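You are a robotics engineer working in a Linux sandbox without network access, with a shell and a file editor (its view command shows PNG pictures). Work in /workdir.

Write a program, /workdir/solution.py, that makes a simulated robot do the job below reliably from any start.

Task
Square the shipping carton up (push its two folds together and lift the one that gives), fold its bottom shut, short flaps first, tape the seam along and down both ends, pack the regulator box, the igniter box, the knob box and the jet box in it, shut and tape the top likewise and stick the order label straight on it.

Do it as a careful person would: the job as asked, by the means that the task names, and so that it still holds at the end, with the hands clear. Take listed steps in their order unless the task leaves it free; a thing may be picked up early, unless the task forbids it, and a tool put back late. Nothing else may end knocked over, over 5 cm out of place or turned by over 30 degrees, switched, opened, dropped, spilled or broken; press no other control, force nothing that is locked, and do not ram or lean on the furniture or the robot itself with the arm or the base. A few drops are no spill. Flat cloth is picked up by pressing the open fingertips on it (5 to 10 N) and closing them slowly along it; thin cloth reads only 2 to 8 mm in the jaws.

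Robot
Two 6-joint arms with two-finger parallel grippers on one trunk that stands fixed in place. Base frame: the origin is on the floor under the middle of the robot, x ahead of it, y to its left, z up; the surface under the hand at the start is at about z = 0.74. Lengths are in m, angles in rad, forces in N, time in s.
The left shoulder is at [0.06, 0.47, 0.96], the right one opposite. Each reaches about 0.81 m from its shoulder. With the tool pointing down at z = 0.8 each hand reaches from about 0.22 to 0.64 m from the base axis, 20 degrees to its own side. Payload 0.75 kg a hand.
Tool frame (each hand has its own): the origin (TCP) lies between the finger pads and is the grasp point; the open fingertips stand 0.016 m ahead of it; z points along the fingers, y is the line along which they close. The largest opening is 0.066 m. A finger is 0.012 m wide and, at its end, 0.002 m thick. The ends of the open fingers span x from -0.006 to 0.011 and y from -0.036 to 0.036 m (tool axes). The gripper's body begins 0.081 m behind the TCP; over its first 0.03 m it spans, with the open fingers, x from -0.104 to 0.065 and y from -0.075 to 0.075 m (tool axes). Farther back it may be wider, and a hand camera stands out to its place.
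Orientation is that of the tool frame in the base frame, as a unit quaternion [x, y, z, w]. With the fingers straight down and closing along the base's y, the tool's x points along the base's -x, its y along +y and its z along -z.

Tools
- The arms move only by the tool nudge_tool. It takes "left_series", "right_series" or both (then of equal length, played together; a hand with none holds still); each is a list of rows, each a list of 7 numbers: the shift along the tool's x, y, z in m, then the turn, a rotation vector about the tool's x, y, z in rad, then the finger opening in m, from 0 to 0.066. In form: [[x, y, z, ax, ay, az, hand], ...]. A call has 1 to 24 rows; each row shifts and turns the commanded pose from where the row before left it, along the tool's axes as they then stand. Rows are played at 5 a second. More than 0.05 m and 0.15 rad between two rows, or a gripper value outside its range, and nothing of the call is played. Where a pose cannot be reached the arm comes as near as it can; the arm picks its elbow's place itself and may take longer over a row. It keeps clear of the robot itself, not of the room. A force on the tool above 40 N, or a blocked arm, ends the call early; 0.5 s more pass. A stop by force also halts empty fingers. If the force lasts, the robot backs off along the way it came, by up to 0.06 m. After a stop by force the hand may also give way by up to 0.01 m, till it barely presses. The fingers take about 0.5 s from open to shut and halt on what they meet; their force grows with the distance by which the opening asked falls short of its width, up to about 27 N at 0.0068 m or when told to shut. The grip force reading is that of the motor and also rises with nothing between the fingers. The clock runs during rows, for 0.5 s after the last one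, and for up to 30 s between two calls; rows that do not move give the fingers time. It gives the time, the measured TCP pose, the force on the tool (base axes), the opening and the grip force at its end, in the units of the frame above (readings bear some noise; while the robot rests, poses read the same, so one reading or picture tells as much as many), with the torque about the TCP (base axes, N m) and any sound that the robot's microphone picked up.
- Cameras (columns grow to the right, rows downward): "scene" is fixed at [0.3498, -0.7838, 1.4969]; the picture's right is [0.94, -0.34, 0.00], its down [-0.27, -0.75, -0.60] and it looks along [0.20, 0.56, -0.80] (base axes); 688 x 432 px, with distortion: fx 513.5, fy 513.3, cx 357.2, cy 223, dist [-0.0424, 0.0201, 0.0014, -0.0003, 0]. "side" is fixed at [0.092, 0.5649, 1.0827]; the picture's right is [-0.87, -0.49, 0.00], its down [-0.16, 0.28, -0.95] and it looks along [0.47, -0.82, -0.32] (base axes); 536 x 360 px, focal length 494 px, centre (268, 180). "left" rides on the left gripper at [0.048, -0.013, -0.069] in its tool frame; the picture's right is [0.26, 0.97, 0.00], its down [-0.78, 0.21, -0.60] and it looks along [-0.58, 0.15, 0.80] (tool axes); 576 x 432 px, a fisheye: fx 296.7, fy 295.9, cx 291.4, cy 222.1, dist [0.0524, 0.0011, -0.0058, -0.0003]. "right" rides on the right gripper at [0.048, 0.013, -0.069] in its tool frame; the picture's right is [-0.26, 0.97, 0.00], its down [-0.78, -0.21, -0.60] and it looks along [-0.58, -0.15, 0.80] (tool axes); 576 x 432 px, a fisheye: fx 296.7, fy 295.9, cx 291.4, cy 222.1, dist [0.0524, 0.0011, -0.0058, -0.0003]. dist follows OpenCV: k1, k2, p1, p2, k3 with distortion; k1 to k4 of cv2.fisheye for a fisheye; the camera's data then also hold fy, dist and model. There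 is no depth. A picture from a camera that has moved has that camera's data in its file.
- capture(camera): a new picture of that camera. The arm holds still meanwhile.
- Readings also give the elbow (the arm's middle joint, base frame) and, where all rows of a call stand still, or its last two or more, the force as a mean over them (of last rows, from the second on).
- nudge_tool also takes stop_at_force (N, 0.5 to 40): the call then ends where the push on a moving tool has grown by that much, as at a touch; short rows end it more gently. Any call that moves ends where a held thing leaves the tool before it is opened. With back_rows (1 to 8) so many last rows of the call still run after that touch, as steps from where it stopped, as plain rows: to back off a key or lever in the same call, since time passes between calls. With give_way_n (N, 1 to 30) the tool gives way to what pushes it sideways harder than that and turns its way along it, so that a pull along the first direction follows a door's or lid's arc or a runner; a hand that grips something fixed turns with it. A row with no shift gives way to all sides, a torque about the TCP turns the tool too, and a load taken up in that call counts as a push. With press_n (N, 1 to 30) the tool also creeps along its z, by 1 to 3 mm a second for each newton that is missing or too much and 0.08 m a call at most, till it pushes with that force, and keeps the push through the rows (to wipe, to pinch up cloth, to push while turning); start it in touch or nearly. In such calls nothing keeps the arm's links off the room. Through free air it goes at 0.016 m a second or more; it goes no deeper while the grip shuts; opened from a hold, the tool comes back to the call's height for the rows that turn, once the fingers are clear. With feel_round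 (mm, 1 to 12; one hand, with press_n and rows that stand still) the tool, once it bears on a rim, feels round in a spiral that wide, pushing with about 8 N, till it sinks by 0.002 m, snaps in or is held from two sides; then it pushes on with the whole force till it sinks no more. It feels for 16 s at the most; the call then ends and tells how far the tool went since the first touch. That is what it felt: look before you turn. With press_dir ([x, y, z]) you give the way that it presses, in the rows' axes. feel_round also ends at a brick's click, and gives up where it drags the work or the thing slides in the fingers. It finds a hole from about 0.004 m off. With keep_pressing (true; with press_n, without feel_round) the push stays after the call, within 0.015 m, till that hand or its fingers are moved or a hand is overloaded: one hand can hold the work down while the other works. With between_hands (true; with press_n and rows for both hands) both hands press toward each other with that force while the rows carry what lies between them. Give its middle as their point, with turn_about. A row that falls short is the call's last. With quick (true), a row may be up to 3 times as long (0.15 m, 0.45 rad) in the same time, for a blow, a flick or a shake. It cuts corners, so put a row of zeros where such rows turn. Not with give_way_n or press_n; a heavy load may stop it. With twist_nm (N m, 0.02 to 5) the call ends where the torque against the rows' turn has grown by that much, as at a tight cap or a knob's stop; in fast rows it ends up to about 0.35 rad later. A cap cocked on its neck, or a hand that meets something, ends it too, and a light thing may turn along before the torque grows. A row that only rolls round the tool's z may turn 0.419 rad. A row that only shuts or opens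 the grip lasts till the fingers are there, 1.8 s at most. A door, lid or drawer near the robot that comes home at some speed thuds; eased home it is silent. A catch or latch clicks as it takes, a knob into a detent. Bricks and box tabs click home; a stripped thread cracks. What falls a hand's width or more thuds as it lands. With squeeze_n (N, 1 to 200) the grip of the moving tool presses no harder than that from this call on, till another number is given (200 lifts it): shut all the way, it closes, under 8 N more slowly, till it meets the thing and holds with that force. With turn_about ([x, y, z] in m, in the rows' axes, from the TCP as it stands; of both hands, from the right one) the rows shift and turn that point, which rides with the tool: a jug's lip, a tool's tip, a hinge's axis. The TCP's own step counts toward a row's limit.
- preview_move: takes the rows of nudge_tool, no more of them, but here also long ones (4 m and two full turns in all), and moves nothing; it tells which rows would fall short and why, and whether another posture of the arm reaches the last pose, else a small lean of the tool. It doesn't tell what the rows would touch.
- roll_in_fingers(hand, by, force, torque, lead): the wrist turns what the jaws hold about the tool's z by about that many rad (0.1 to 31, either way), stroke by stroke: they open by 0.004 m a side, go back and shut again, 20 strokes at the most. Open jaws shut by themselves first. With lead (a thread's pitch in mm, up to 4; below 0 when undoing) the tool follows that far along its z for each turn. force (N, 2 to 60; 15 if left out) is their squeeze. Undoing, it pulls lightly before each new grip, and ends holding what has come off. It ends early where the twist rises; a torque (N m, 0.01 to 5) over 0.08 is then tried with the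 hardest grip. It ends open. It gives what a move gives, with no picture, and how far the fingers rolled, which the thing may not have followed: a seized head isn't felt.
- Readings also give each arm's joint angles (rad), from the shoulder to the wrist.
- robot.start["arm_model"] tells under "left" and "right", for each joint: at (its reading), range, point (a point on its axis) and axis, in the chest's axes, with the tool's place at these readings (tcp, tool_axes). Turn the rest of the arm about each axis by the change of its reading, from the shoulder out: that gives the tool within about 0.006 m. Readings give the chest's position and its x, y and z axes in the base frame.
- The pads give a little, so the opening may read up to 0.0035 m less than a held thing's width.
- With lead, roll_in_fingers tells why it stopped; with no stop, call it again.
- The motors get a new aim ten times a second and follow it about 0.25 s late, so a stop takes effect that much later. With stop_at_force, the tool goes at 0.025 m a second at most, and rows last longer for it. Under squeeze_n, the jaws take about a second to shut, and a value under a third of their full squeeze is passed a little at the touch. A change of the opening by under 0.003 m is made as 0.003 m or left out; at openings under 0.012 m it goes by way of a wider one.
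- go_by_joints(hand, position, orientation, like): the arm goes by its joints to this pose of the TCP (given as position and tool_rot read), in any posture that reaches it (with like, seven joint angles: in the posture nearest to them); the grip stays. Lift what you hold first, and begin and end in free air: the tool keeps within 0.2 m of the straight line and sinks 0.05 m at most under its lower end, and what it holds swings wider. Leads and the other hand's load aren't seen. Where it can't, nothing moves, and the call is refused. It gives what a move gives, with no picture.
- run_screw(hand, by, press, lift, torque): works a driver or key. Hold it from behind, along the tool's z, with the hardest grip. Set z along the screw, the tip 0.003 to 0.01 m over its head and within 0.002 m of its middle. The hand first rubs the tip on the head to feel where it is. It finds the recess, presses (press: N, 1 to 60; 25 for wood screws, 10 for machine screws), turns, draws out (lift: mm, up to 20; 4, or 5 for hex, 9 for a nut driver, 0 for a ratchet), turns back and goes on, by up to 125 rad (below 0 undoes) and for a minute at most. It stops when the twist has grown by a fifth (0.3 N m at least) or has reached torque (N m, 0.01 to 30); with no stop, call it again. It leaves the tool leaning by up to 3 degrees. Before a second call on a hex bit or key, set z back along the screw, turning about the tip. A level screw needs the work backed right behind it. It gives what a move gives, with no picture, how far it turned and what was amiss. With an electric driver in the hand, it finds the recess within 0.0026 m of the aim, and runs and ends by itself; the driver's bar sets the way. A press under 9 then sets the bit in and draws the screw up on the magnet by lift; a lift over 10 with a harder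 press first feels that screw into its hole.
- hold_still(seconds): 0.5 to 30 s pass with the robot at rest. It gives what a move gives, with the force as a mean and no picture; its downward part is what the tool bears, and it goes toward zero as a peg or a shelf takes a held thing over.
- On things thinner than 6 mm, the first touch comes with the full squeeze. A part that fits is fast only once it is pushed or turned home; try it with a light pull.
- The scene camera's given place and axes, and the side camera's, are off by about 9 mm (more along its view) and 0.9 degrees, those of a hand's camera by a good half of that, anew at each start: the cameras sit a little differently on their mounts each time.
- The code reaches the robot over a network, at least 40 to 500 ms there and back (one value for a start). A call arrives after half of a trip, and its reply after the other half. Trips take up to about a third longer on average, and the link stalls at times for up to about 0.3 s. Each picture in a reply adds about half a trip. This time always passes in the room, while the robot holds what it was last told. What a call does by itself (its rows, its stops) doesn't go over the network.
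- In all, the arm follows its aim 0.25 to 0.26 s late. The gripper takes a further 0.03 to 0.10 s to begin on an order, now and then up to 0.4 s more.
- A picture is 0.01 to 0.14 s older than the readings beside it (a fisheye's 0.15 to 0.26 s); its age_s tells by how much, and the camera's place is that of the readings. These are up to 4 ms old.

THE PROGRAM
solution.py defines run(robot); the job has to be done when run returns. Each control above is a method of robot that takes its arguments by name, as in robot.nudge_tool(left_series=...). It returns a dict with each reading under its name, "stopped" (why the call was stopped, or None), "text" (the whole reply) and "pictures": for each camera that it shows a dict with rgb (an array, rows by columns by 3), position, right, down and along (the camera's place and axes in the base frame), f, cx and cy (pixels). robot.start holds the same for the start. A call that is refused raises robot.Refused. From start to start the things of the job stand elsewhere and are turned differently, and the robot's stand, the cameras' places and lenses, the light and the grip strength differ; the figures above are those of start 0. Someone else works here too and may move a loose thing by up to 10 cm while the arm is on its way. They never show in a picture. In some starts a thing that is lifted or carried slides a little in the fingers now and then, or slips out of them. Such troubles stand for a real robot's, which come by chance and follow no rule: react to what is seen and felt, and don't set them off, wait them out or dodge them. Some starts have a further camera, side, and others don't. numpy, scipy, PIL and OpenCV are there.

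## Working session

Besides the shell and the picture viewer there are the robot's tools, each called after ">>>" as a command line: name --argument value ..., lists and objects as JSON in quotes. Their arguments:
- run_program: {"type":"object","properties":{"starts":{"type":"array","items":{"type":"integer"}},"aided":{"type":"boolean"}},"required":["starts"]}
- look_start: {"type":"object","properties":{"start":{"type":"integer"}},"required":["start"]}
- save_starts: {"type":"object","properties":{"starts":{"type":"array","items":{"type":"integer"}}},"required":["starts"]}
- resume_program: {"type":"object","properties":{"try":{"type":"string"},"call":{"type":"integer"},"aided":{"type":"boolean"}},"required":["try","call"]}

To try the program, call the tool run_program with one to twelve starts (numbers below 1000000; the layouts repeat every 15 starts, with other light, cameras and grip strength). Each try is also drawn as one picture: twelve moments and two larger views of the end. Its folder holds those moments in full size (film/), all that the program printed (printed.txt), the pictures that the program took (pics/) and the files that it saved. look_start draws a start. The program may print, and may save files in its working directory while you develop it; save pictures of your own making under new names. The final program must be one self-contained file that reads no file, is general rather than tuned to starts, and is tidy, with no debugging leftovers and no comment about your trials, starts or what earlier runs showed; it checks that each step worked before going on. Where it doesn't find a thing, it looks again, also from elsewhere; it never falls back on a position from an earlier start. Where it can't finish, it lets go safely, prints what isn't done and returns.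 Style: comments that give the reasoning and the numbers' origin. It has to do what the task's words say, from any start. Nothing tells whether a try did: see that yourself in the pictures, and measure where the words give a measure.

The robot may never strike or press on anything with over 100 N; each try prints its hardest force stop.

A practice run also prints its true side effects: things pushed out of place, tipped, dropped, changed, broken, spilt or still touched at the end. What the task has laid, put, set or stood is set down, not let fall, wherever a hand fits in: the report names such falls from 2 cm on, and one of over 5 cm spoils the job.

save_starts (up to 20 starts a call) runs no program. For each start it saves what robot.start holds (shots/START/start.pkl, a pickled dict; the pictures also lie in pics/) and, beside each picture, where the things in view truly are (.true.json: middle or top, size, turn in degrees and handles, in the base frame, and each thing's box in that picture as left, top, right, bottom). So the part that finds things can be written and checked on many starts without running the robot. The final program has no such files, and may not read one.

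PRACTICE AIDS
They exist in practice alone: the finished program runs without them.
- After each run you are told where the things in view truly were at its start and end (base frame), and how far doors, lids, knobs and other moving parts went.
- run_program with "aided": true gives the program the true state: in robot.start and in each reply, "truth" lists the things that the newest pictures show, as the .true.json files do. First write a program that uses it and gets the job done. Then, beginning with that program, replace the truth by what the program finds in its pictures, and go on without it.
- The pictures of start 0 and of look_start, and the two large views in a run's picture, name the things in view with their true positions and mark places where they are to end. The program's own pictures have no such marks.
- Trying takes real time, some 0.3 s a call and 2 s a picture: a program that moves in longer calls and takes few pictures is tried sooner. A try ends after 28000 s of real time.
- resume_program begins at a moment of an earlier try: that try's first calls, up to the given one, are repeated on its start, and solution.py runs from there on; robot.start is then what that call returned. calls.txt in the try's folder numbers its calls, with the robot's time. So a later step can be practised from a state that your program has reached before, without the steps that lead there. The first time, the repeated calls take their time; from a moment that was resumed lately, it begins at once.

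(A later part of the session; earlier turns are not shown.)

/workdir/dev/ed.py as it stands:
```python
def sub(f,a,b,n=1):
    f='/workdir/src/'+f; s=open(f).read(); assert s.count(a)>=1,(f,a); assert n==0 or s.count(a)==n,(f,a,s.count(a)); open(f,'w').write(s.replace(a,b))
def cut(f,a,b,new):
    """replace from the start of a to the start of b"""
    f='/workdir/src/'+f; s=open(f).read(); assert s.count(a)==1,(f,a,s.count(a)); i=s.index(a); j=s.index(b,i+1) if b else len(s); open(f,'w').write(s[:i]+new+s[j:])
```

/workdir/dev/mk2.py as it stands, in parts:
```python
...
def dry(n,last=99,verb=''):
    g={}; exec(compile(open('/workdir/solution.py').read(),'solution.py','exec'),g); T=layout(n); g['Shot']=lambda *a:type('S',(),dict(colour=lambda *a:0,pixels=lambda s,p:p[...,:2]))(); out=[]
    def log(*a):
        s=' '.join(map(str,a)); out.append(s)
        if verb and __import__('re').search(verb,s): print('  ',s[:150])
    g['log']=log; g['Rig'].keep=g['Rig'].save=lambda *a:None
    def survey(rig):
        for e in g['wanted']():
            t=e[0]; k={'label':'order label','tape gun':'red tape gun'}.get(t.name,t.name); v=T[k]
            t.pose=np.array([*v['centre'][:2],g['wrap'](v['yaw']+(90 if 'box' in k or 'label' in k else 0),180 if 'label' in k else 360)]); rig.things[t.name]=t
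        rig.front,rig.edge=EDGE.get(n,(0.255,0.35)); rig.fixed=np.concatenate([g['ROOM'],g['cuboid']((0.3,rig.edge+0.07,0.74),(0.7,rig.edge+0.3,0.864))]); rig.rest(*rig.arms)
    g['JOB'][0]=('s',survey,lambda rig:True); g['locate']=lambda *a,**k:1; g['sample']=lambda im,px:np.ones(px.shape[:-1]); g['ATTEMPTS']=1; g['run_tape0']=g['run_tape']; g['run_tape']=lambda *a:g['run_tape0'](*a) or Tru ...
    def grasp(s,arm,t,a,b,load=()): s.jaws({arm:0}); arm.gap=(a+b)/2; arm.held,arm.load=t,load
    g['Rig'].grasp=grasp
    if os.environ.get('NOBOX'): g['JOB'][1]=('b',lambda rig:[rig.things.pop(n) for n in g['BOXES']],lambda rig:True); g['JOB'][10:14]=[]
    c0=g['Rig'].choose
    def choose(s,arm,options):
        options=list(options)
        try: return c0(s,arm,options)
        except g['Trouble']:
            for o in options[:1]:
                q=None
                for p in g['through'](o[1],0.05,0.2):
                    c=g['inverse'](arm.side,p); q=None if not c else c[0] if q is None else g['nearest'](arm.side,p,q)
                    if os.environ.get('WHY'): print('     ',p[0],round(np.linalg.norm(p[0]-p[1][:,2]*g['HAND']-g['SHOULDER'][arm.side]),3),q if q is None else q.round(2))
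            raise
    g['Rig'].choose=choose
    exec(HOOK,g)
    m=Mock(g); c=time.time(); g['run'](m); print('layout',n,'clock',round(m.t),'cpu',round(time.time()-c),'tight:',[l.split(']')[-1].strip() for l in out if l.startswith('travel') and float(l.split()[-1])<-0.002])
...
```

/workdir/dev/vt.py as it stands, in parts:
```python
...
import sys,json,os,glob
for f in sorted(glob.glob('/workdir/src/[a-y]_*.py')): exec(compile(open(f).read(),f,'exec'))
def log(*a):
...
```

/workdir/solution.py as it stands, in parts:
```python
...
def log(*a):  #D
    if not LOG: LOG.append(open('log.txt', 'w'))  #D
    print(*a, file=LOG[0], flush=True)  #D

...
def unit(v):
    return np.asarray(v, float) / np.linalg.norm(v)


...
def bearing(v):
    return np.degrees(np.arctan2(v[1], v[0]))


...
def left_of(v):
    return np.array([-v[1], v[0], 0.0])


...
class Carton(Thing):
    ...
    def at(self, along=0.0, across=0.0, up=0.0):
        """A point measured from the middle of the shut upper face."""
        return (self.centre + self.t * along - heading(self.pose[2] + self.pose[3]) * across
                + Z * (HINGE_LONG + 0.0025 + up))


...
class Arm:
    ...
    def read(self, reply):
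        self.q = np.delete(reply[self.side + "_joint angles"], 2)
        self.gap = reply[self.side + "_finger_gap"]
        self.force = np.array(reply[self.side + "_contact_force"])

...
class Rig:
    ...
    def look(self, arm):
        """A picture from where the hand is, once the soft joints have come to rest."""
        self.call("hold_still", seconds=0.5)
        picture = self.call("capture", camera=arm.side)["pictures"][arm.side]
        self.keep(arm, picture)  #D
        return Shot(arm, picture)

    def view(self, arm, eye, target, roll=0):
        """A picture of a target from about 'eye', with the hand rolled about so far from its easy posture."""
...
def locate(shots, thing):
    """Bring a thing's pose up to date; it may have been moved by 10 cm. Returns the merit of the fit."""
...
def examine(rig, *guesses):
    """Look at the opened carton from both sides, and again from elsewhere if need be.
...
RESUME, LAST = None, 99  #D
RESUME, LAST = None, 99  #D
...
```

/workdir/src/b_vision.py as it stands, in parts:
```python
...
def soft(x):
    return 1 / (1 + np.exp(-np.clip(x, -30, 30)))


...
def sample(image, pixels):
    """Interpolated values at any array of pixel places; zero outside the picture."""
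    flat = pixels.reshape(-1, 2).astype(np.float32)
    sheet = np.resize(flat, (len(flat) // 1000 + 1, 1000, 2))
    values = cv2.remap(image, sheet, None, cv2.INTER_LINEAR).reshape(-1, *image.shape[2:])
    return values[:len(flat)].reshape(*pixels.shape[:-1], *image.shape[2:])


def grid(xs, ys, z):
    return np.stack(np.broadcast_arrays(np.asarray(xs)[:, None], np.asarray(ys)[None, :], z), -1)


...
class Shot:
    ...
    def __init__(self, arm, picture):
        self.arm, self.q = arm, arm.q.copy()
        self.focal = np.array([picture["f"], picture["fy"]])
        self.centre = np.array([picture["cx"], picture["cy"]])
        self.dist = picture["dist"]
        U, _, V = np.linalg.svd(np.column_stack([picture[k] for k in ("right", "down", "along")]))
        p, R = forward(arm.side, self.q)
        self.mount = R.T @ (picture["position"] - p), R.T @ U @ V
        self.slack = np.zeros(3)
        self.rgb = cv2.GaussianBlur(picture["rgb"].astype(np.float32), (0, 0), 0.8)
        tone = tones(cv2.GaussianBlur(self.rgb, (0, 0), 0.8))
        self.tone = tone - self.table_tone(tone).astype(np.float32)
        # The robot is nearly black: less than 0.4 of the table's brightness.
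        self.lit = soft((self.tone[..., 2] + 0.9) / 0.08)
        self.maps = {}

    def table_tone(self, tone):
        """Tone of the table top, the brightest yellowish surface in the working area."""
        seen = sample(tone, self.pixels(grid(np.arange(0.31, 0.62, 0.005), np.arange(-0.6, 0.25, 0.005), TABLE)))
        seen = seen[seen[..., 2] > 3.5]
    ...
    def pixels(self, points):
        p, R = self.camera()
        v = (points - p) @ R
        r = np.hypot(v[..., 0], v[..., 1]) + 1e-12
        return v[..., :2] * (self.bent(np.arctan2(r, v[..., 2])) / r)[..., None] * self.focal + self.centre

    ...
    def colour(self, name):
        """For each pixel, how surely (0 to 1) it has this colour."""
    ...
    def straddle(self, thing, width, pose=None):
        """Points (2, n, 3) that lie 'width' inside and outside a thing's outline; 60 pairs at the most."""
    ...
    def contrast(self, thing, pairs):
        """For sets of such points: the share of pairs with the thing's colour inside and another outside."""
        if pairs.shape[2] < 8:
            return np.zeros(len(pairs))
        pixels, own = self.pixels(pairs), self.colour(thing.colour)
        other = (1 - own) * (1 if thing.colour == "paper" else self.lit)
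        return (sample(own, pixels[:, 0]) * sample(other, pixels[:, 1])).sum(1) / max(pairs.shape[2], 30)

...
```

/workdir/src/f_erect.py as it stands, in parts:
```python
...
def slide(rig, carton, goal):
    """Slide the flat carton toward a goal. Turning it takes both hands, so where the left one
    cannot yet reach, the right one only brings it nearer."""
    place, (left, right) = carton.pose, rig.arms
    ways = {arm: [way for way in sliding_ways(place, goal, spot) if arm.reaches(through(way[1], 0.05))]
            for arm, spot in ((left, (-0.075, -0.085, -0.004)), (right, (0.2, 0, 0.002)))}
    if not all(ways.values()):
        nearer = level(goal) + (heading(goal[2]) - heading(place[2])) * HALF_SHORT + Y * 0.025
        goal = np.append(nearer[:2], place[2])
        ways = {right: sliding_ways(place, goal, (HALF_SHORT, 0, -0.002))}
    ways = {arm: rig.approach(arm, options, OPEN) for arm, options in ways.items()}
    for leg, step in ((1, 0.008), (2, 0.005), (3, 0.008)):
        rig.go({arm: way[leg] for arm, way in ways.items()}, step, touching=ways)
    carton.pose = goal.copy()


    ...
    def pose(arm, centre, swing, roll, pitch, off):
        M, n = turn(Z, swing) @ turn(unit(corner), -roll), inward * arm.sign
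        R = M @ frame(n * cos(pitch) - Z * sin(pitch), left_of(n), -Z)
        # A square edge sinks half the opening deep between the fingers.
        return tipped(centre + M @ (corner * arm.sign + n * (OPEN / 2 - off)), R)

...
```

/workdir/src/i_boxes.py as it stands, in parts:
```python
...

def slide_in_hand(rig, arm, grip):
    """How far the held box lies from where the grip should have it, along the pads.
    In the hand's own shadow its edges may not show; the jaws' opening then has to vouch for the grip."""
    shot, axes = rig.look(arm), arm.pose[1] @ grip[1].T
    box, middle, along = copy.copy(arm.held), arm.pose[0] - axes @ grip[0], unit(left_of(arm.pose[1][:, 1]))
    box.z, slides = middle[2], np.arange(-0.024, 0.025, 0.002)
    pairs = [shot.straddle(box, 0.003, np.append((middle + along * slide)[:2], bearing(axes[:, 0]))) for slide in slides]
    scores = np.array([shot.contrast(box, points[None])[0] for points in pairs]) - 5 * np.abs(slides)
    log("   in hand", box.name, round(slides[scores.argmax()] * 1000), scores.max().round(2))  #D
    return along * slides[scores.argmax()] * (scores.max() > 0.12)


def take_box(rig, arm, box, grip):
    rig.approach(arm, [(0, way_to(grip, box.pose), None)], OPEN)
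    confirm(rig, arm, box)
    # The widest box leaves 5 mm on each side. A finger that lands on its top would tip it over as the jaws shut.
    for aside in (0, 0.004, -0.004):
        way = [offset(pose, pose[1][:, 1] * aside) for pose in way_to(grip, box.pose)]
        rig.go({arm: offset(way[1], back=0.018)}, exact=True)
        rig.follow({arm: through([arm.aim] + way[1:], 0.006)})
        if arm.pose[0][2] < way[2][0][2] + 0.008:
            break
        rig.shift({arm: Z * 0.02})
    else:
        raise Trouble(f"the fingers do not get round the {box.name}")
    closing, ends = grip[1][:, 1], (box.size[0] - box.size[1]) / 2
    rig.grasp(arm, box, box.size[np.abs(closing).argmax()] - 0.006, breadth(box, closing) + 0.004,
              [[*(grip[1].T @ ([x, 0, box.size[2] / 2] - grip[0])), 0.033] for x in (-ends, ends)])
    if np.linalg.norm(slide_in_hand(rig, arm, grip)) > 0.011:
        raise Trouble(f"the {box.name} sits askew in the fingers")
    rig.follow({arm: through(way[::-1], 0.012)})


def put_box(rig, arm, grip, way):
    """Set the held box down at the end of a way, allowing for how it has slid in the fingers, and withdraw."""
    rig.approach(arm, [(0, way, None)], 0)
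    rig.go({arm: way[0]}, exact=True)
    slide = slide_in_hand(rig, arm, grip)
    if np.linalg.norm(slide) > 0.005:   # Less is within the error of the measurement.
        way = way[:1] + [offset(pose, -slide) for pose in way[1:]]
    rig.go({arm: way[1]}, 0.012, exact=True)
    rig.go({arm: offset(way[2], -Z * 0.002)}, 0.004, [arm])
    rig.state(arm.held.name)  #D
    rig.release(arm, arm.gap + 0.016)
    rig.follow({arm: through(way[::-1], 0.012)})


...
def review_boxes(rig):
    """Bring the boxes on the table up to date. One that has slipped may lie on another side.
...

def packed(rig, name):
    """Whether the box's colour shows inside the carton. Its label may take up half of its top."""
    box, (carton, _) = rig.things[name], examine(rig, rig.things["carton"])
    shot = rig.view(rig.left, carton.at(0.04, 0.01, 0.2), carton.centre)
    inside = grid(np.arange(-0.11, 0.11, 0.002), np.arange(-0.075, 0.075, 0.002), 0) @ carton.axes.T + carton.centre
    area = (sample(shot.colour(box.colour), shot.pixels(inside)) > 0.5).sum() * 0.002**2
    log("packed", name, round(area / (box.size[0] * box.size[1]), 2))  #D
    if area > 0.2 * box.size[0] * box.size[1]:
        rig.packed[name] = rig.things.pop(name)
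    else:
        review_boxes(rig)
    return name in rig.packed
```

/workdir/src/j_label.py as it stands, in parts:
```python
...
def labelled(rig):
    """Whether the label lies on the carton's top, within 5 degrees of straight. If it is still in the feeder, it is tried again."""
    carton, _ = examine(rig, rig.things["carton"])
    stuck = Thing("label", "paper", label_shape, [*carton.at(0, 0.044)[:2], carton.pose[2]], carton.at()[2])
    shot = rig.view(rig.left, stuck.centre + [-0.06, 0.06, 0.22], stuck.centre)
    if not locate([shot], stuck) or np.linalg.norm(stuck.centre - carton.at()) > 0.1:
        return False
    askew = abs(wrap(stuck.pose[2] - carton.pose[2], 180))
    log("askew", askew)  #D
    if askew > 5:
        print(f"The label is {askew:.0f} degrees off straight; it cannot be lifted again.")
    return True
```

```bash
cd /workdir; python3 - <<'E'
exec(open('/workdir/dev/ed.py').read())
f='b_vision.py'
sub(f,'''        self.tone = tone - self.table_tone(tone).astype(np.float32)
        # The robot is nearly black: less than 0.4 of the table's brightness.
        self.lit = soft((self.tone[..., 2] + 0.9) / 0.08)
        self.maps = {}
''','''        self.tone = tone - self.table_tone(tone).astype(np.float32)
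        self.brighten(0)

    def brighten(self, by):
        """Raise the log brightness, and tell what is lit: the robot has less than 0.4 of the table's brightness."""
        self.tone[..., 2] += by
        self.lit, self.maps = soft((self.tone[..., 2] + 0.9) / 0.08), {}
''')
f='i_boxes.py'
cut(f,'def slide_in_hand(','def take_box(','''def slide_in_hand(rig, arm, grip):
    """How far the held box lies from where the grip should have it, along the pads; None if it does not show there."""
    shot, axes = rig.look(arm), arm.pose[1] @ grip[1].T
    box, middle, along = copy.copy(arm.held), arm.pose[0] - axes @ grip[0], unit(left_of(arm.pose[1][:, 1]))
    box.z, slides = middle[2], np.arange(-0.024, 0.025, 0.002)
    pairs = [shot.straddle(box, 0.003, np.append((middle + along * slide)[:2], bearing(axes[:, 0]))) for slide in slides]
    for _ in range(2):
        # The edges that run along the pads fit at any slide, so a small one is preferred.
        scores = np.array([shot.contrast(box, points[None])[0] for points in pairs]) - 5 * np.abs(slides)
        log("   in hand", box.name, round(slides[scores.argmax()] * 1000), scores.max().round(2))  #D
        if scores.max() > 0.12:
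            return along * slides[scores.argmax()]
        shot.brighten(0.5)   # The hand's own shadow takes up to 40 % of the light.
    return None


''')
sub(f,'''    if np.linalg.norm(slide_in_hand(rig, arm, grip)) > 0.011:
''','''    slide = slide_in_hand(rig, arm, grip)
    if slide is None or np.linalg.norm(slide) > 0.011:   # It may have been moved since the last look.
''')
sub(f,"    if np.linalg.norm(slide) > 0.005:","    if slide is not None and np.linalg.norm(slide) > 0.005:")
cut(f,'def packed(',None,'''def packed(rig, name):
    """Whether the box's colour shows inside the carton. Its labels take up to two thirds of its top, and glare may hide it."""
    box, (carton, _) = rig.things[name], examine(rig, rig.things["carton"])
    inside = grid(np.arange(-0.11, 0.11, 0.002), np.arange(-0.075, 0.075, 0.002), 0) @ carton.axes.T + carton.centre
    for eye in ((0.04, 0.01, 0.2), (0.1, -0.02, 0.24)):
        shot = rig.view(rig.left, carton.at(*eye), carton.centre)
        area = (sample(shot.colour(box.colour), shot.pixels(inside)) > 0.5).sum() * 0.002**2
        log("packed", name, round(area / (box.size[0] * box.size[1]), 2))  #D
        if area > 0.2 * box.size[0] * box.size[1]:
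            rig.packed[name] = rig.things.pop(name)
            return True
    review_boxes(rig)
    return False


''')
cut('j_label.py','    shot = rig.view(rig.left, stuck.centre','    askew = ','''    shots = (rig.view(rig.left, stuck.centre + eye, stuck.centre) for eye in ([-0.06, 0.06, 0.22], [-0.12, -0.02, 0.24]))
    if not any(locate([shot], stuck) for shot in shots) or np.linalg.norm(stuck.centre - carton.at()) > 0.1:
        return False
''')
sub('f_erect.py',"((1, 0.008), (2, 0.005), (3, 0.008))","((1, 0.004), (2, 0.005), (3, 0.008))")
E
cat > dev/strip <<'E'
#!/usr/bin/env python3
"""build the final solution.py: the sources without their debug lines"""
import glob,re,ast,collections,sys
lines=[l for f in sorted(glob.glob('/workdir/src/[a-y]_*.py')) for l in open(f).read().split('\n')[:-1]+['',''] if not l.rstrip().endswith('#D')]
s=re.sub(r'\n{4,}','\n\n\n','\n'.join(lines)).rstrip()+'\n'
out=sys.argv[1] if len(sys.argv)>1 else '/workdir/solution.py'
open(out,'w').write(s)
tree=ast.parse(s); words=collections.Counter(re.findall(r'[A-Za-z_]\w*',re.sub(r'#.*|"""(?:.|\n)*?"""','',s)))
for n in ast.walk(tree):
    if isinstance(n,(ast.FunctionDef,ast.ClassDef)) and words[n.name]<2 and n.name not in('run',): print('unused',n.name)
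    if isinstance(n,ast.Attribute) and isinstance(n.ctx,ast.Store) and words[n.attr]<2: print('unused attr',n.attr)
    if isinstance(n,ast.FunctionDef):
        st={x.id for x in ast.walk(n) if isinstance(x,ast.Name) and isinstance(x.ctx,ast.Store)}|{a.arg for a in n.args.args}
        ld={x.id for x in ast.walk(n) if isinstance(x,ast.Name) and isinstance(x.ctx,ast.Load)}
        for k in st-ld-{'_','self'}: print('unused local',n.name,k)
for n in tree.body:
    for x in ast.walk(n) if isinstance(n,ast.Assign) else ():
        if isinstance(x,ast.Name) and isinstance(x.ctx,ast.Store) and words[x.id]<2: print('unused const',x.id)
    if isinstance(n,(ast.Import,ast.ImportFrom)):
        for a in n.names:
            if words[a.asname or a.name]<2: print('unused import',a.name)
L=s.split('\n'); print(len(L),'lines;',sum(len(l)>120 for l in L),'over 120;',sum(len(l)>130 for l in L),'over 130; debug words:',re.findall(r'\blog\((?!rgb)|RESUME|truth|pickle|\.state\(|#D',s))
E
chmod +x dev/strip; dev/strip /tmp/final.py; python3 -m pyflakes /tmp/final.py 2>&1 | head -3; python3 -m pycodestyle --version 2>&1 | head -1
```

```text
unused local taping_spot rig
2249 lines; 62 over 120; 15 over 130; debug words: []
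python3.13: No module named pyflakes
python3.13: No module named pycodestyle
```

```bash
cd /workdir; for f in src/*.py; do awk -v f=$(basename $f) 'length>120 && !/#D$/ {print substr(f,1,1) ":" NR ":" $0}' $f; done
```

```text
a:161:    """The posture in which the hand arrives at a pose by the straight way from posture q; None if it would have to jump."""
b:215:    for course in thing.pose[2] + np.linspace(-1, 1, 2 * int(np.radians(thing.swing) * radius / step) + 3) * thing.swing:
b:229:    score = sum(shot.contrast(t, place + (shot.straddle(t, 0.016 * np.linalg.norm(t.centre - place)) - place) @ matrices)
b:285:    size, heart, start = (high - low)[:2].min(), (low + high) / 2 if thing.heart is None else thing.heart, thing.pose.copy()
b:297:        best = max(best, (refine(shots, thing, (12, 8, 4, 3) if step > 0.006 else (6, 4, 3)), thing.pose.copy()), key=lambda b: b[0][0] * b[0][1])
b:310:    return adjust(list(product(shots, things)), unknowns, (10, 6) if slack > 0.005 else (5, 3)).reshape(len(shots), -1, 2)
c:64:        return np.concatenate([self.faces(), self.altered([4, 6], np.where(folds < -8, np.minimum(folds - 6, -32), folds)).faces()])
c:111:# How the gun can lie: its roll about its length, how steeply it then rises toward the head, and the height of its middle.
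c:138:    foot, half, up = np.array([x, y, TABLE]), heading(course + 90) * 0.21, (heading(course) * sin(30) + Z * cos(30)) * 0.297
d:77:        if max(np.linalg.norm(p - R[:, 2] * HAND - SHOULDER[self.side]) for p, R in poses) > REACH + 0.008 * (start is not None):
d:209:            fast = np.max([np.abs(np.diff([arm.aim_q, *chains[arm][0]], axis=0)).max(1) for arm in paths], axis=0) > 0.25
d:229:        reply = self.call("nudge_tool", **{arm.side + "_series": [[0.0] * 6 + [float(arm.grip)]] * 3 for arm in self.arms})
d:255:                self.go({arm: offset(arm.pose, Z * 0.01)}, 0.01)   # A hand that still presses would drag along what it touches.
d:298:                                    np.abs(k - q).max() / 0.15) for a, b, q, k in zip(poses, poses[1:], fine, fine[1:])])
d:312:                total = cost + 0.02 * np.abs(chain[0] - arm.q).sum() + 0.5 * (chain[0][4] < 0) + (np.abs(chain[:, 4]).min() < 0.2)
e:35:                shot, known = rig.view(arm, eye + shift, level(target + shift[:2], TABLE), roll), list(rig.things.values())
e:131:    for back, aside, height, roll in ((0.07, 0, 0.3, 0), (0.05, 0.1, 0.36, 90), (0.1, -0.12, 0.34, -90), (0, 0, 0.4, 170)):
f:61:                and rig.left.reaches(through([offset(stop[0], Z * 0.06)] + stop, 0.05, 0.15)) and rig.right.postures(lift)
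f:62:                and all(any(rig.right.postures(through(way, 0.03, 0.15)) for _, way, _ in raising_ways(rig, opened(place + miss)))
f:71:    places = np.array(list(product(np.arange(0.37, 0.5, 0.015), np.arange(-0.25, 0, 0.015), (now[2], -72, -78, -84, -90))))
f:152:    # The folds set the more, the longer they are held. The fingertips then leave steeply, or they would drag the carton along.
g:19:    """The hand with its outer fingertip behind its long flap. Staggered along the seam, the hands can pass each other."""
g:21:    point = carton.at(stagger * (0.03 * arm.sign - 0.018), 0.087 * arm.sign, -0.002) + (Z * cos(angle) - out * sin(angle)) * radius
g:70:    for gap, depth in ((0.064, 0.035), (0.045, 0.035), (0.03, 0.035), (0.02, 0.035), (0.014, 0.035), (0.064, 0.035), (0.064, -0.09)):
g:84:    """Seen from its end of the carton, a short flap that has stayed up fills the gap between the long ones with card."""
g:89:        index, shot = 6 - arm.sign, rig.view(arm, carton.at(0.27 * arm.sign, -0.02, 0.09), carton.at(0.1 * arm.sign, 0, 0.02))
g:90:        down, up = (shot.silhouette(shot.pixels(carton.altered(index, angle).rim())) for angle in (folded.pose[index], 5))
h:28:        return level(point, TABLE + 0.193 * sin(pitch) + 0.025 * cos(pitch) + up), turn(Z, course) @ turn(Y, pitch) @ GUN_GRIP[1]
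h:33:            [raised(SWING_SPOT, np.interp(course, (110, last), (50, 90)), course, np.interp(course, (30, 50), (0.008, 0.06)))
h:38:    """Look at the gun from above. If it has slipped from the hand, it may lie anywhere on the right of the table, any way up."""
h:48:        if gun and expected and gun.roll == expected.roll and np.linalg.norm(gun.handle(-0.09) - expected.handle(-0.09)) < 0.04:
h:58:        R, edge = frame(ahead * sin(lean) - Z * cos(lean), left_of(ahead) * jaw), level(start, TABLE) - left_of(ahead) * sense * 0.018
h:64:    """Ways to bring a gun that lies on either side to GUN_SPOT. Held by the end of its handle, 0.27 from the head, it swings
h:66:    ahead, out, start, end = gun.axes[:, 0], heading(GUN_SPOT[2]), gun.handle(-0.12), Gun().altered(..., GUN_SPOT).handle(-0.12)
h:69:    down = (0.1, 0.28, -15), (0.2, 0.28, 30), (0.14, 0.255, 30), (0.06, 0.228, 25), (0, 0.19, 20), (-0.015, 0.137, 15), (0, 0, 0)
h:70:    for lean, run, jaw, swing in product((0, 15, -15, 30, -30), (0.1, 0.2, 0), (1, -1), (least, least - np.copysign(360, least))):
h:99:    options = [(cost, [offset(poses[0], Z * 0.12)] + poses, poses) for cost, poses in (tipping_ways if on_edge else laying_ways)(gun)
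h:117:    """Take the gun and let it hang ready over SWING_SPOT. That needs it hub up, pointing away and clear of the carton."""
h:123:        if gun.roll == 0 and abs(gun.pose[2] - 15) < 35 and gun.pose[1] < -0.38 and arm.postures(through(poses, 0.03, 0.15)):
h:215:        rig.follow({right: through([right.aim] + [roller_pose(carton, grip, *key) for key in keys], step, 0.05)}, [right])
h:261:    """Fetch and aim the gun. If it slips from the hand, the left one goes on holding the flaps while it is taken up again."""
h:300:        pixels = shot.pixels(line + np.array([-0.054, -0.048, -0.042, -0.011, 0.006, 0.011, 0.042, 0.048, 0.054])[:, None, None] * across)
h:302:        unlike.append(np.linalg.norm([one - middle, other - middle], axis=-1).min(0) * (sample(shot.tone, pixels)[..., 2].min(0) > -1.8))
h:313:        shares.append(tape_along([shot], np.linspace(*(carton.at(0.1235 * arm.sign, 0, up) for up in (-0.01, -0.03))), carton.v))
i:10:    """A grip on a box's upper 20 mm, as a tool pose in the box's own axes. The hand leans by 'tilt' toward its bulky side."""
i:25:             for quarter, skew, tilt, slide in product(range(4), skews, (0, 15, -15, 30, -30, 45, -45, -53), (0, 0.022, -0.022))
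i:43:    return arm.reaches(through(way, 0.03)) and min(clearance(hand_balls(pose, OPEN), faces) for pose in through(way, 0.025)) > least
i:73:    pairs = [shot.straddle(box, 0.003, np.append((middle + along * slide)[:2], bearing(axes[:, 0]))) for slide in slides]
i:141:    """A move (arm, box, grip, pose) by at least 'away', to the free spot nearest to 'near' that is good(box, pose); or None."""
i:149:    spots = np.array(list(product(np.arange(rig.front + 0.03, 0.63, 0.015), np.arange(-0.03, rig.edge - 0.02, 0.015), range(0, 180, 30))))
i:201:        return clearance(keep_out, box.faces(pose)) > margin and packable(rig, box, pose, ways[box], faces, 0.005 + margin)
i:223:            waiting = [box for box in (lots.permutation(boxes) if attempt else boxes) if not ready(box, box.pose, margin)]
i:224:            move = waiting and next(filter(None, moves(waiting, lambda box: box.pose[:2] + lots.normal(0, scatter, 2))), None)
i:265:    how = next(filter(None, (packable(rig, box, box.pose, ways, faces, least) for least in (0.015, 0.008, 0.002, -0.002))), None)
i:273:    """Whether the box's colour shows inside the carton. Its labels take up to two thirds of its top, and glare may hide it."""
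j:17:        return [offset(end, Z * 0.08, 0.06), offset(end, -Z * 0.007, 0.05), end, offset(end, Z * 0.03 - a * 0.03), offset(end, Z * 0.13 - a * 0.06)]
j:30:        options.append((abs(slant) / 100 + 100 * max(0, 0.015 - room), taking(slant, side) + laying(slant, side), (slant, side)))
j:32:    pressing = rig.approach(right, [(abs(sin(roll)), [dab(0.06, -0.05, 0.14, R), dab(0.04, 0.022, 0, R), dab(-0.05, 0.022, 0, R)], R)
j:49:    rig.follow({left: through([left.aim] + [offset(left.aim, away * far + Z * up) for far, up in ((0.02, 0), (0.06, 0.01), (0.12, 0.08))], 0.005)})
j:51:        rig.follow({right: through([right.aim, offset(right.aim, Z * 0.03), dab(along, across, 0.015), dab(along, across, -0.015)], 0.008)}, [right])
j:57:    """Whether the label lies on the carton's top, within 5 degrees of straight. If it is still in the feeder, it is tried again."""
j:60:    shots = (rig.view(rig.left, stuck.centre + eye, stuck.centre) for eye in ([-0.06, 0.06, 0.22], [-0.12, -0.02, 0.24]))
```

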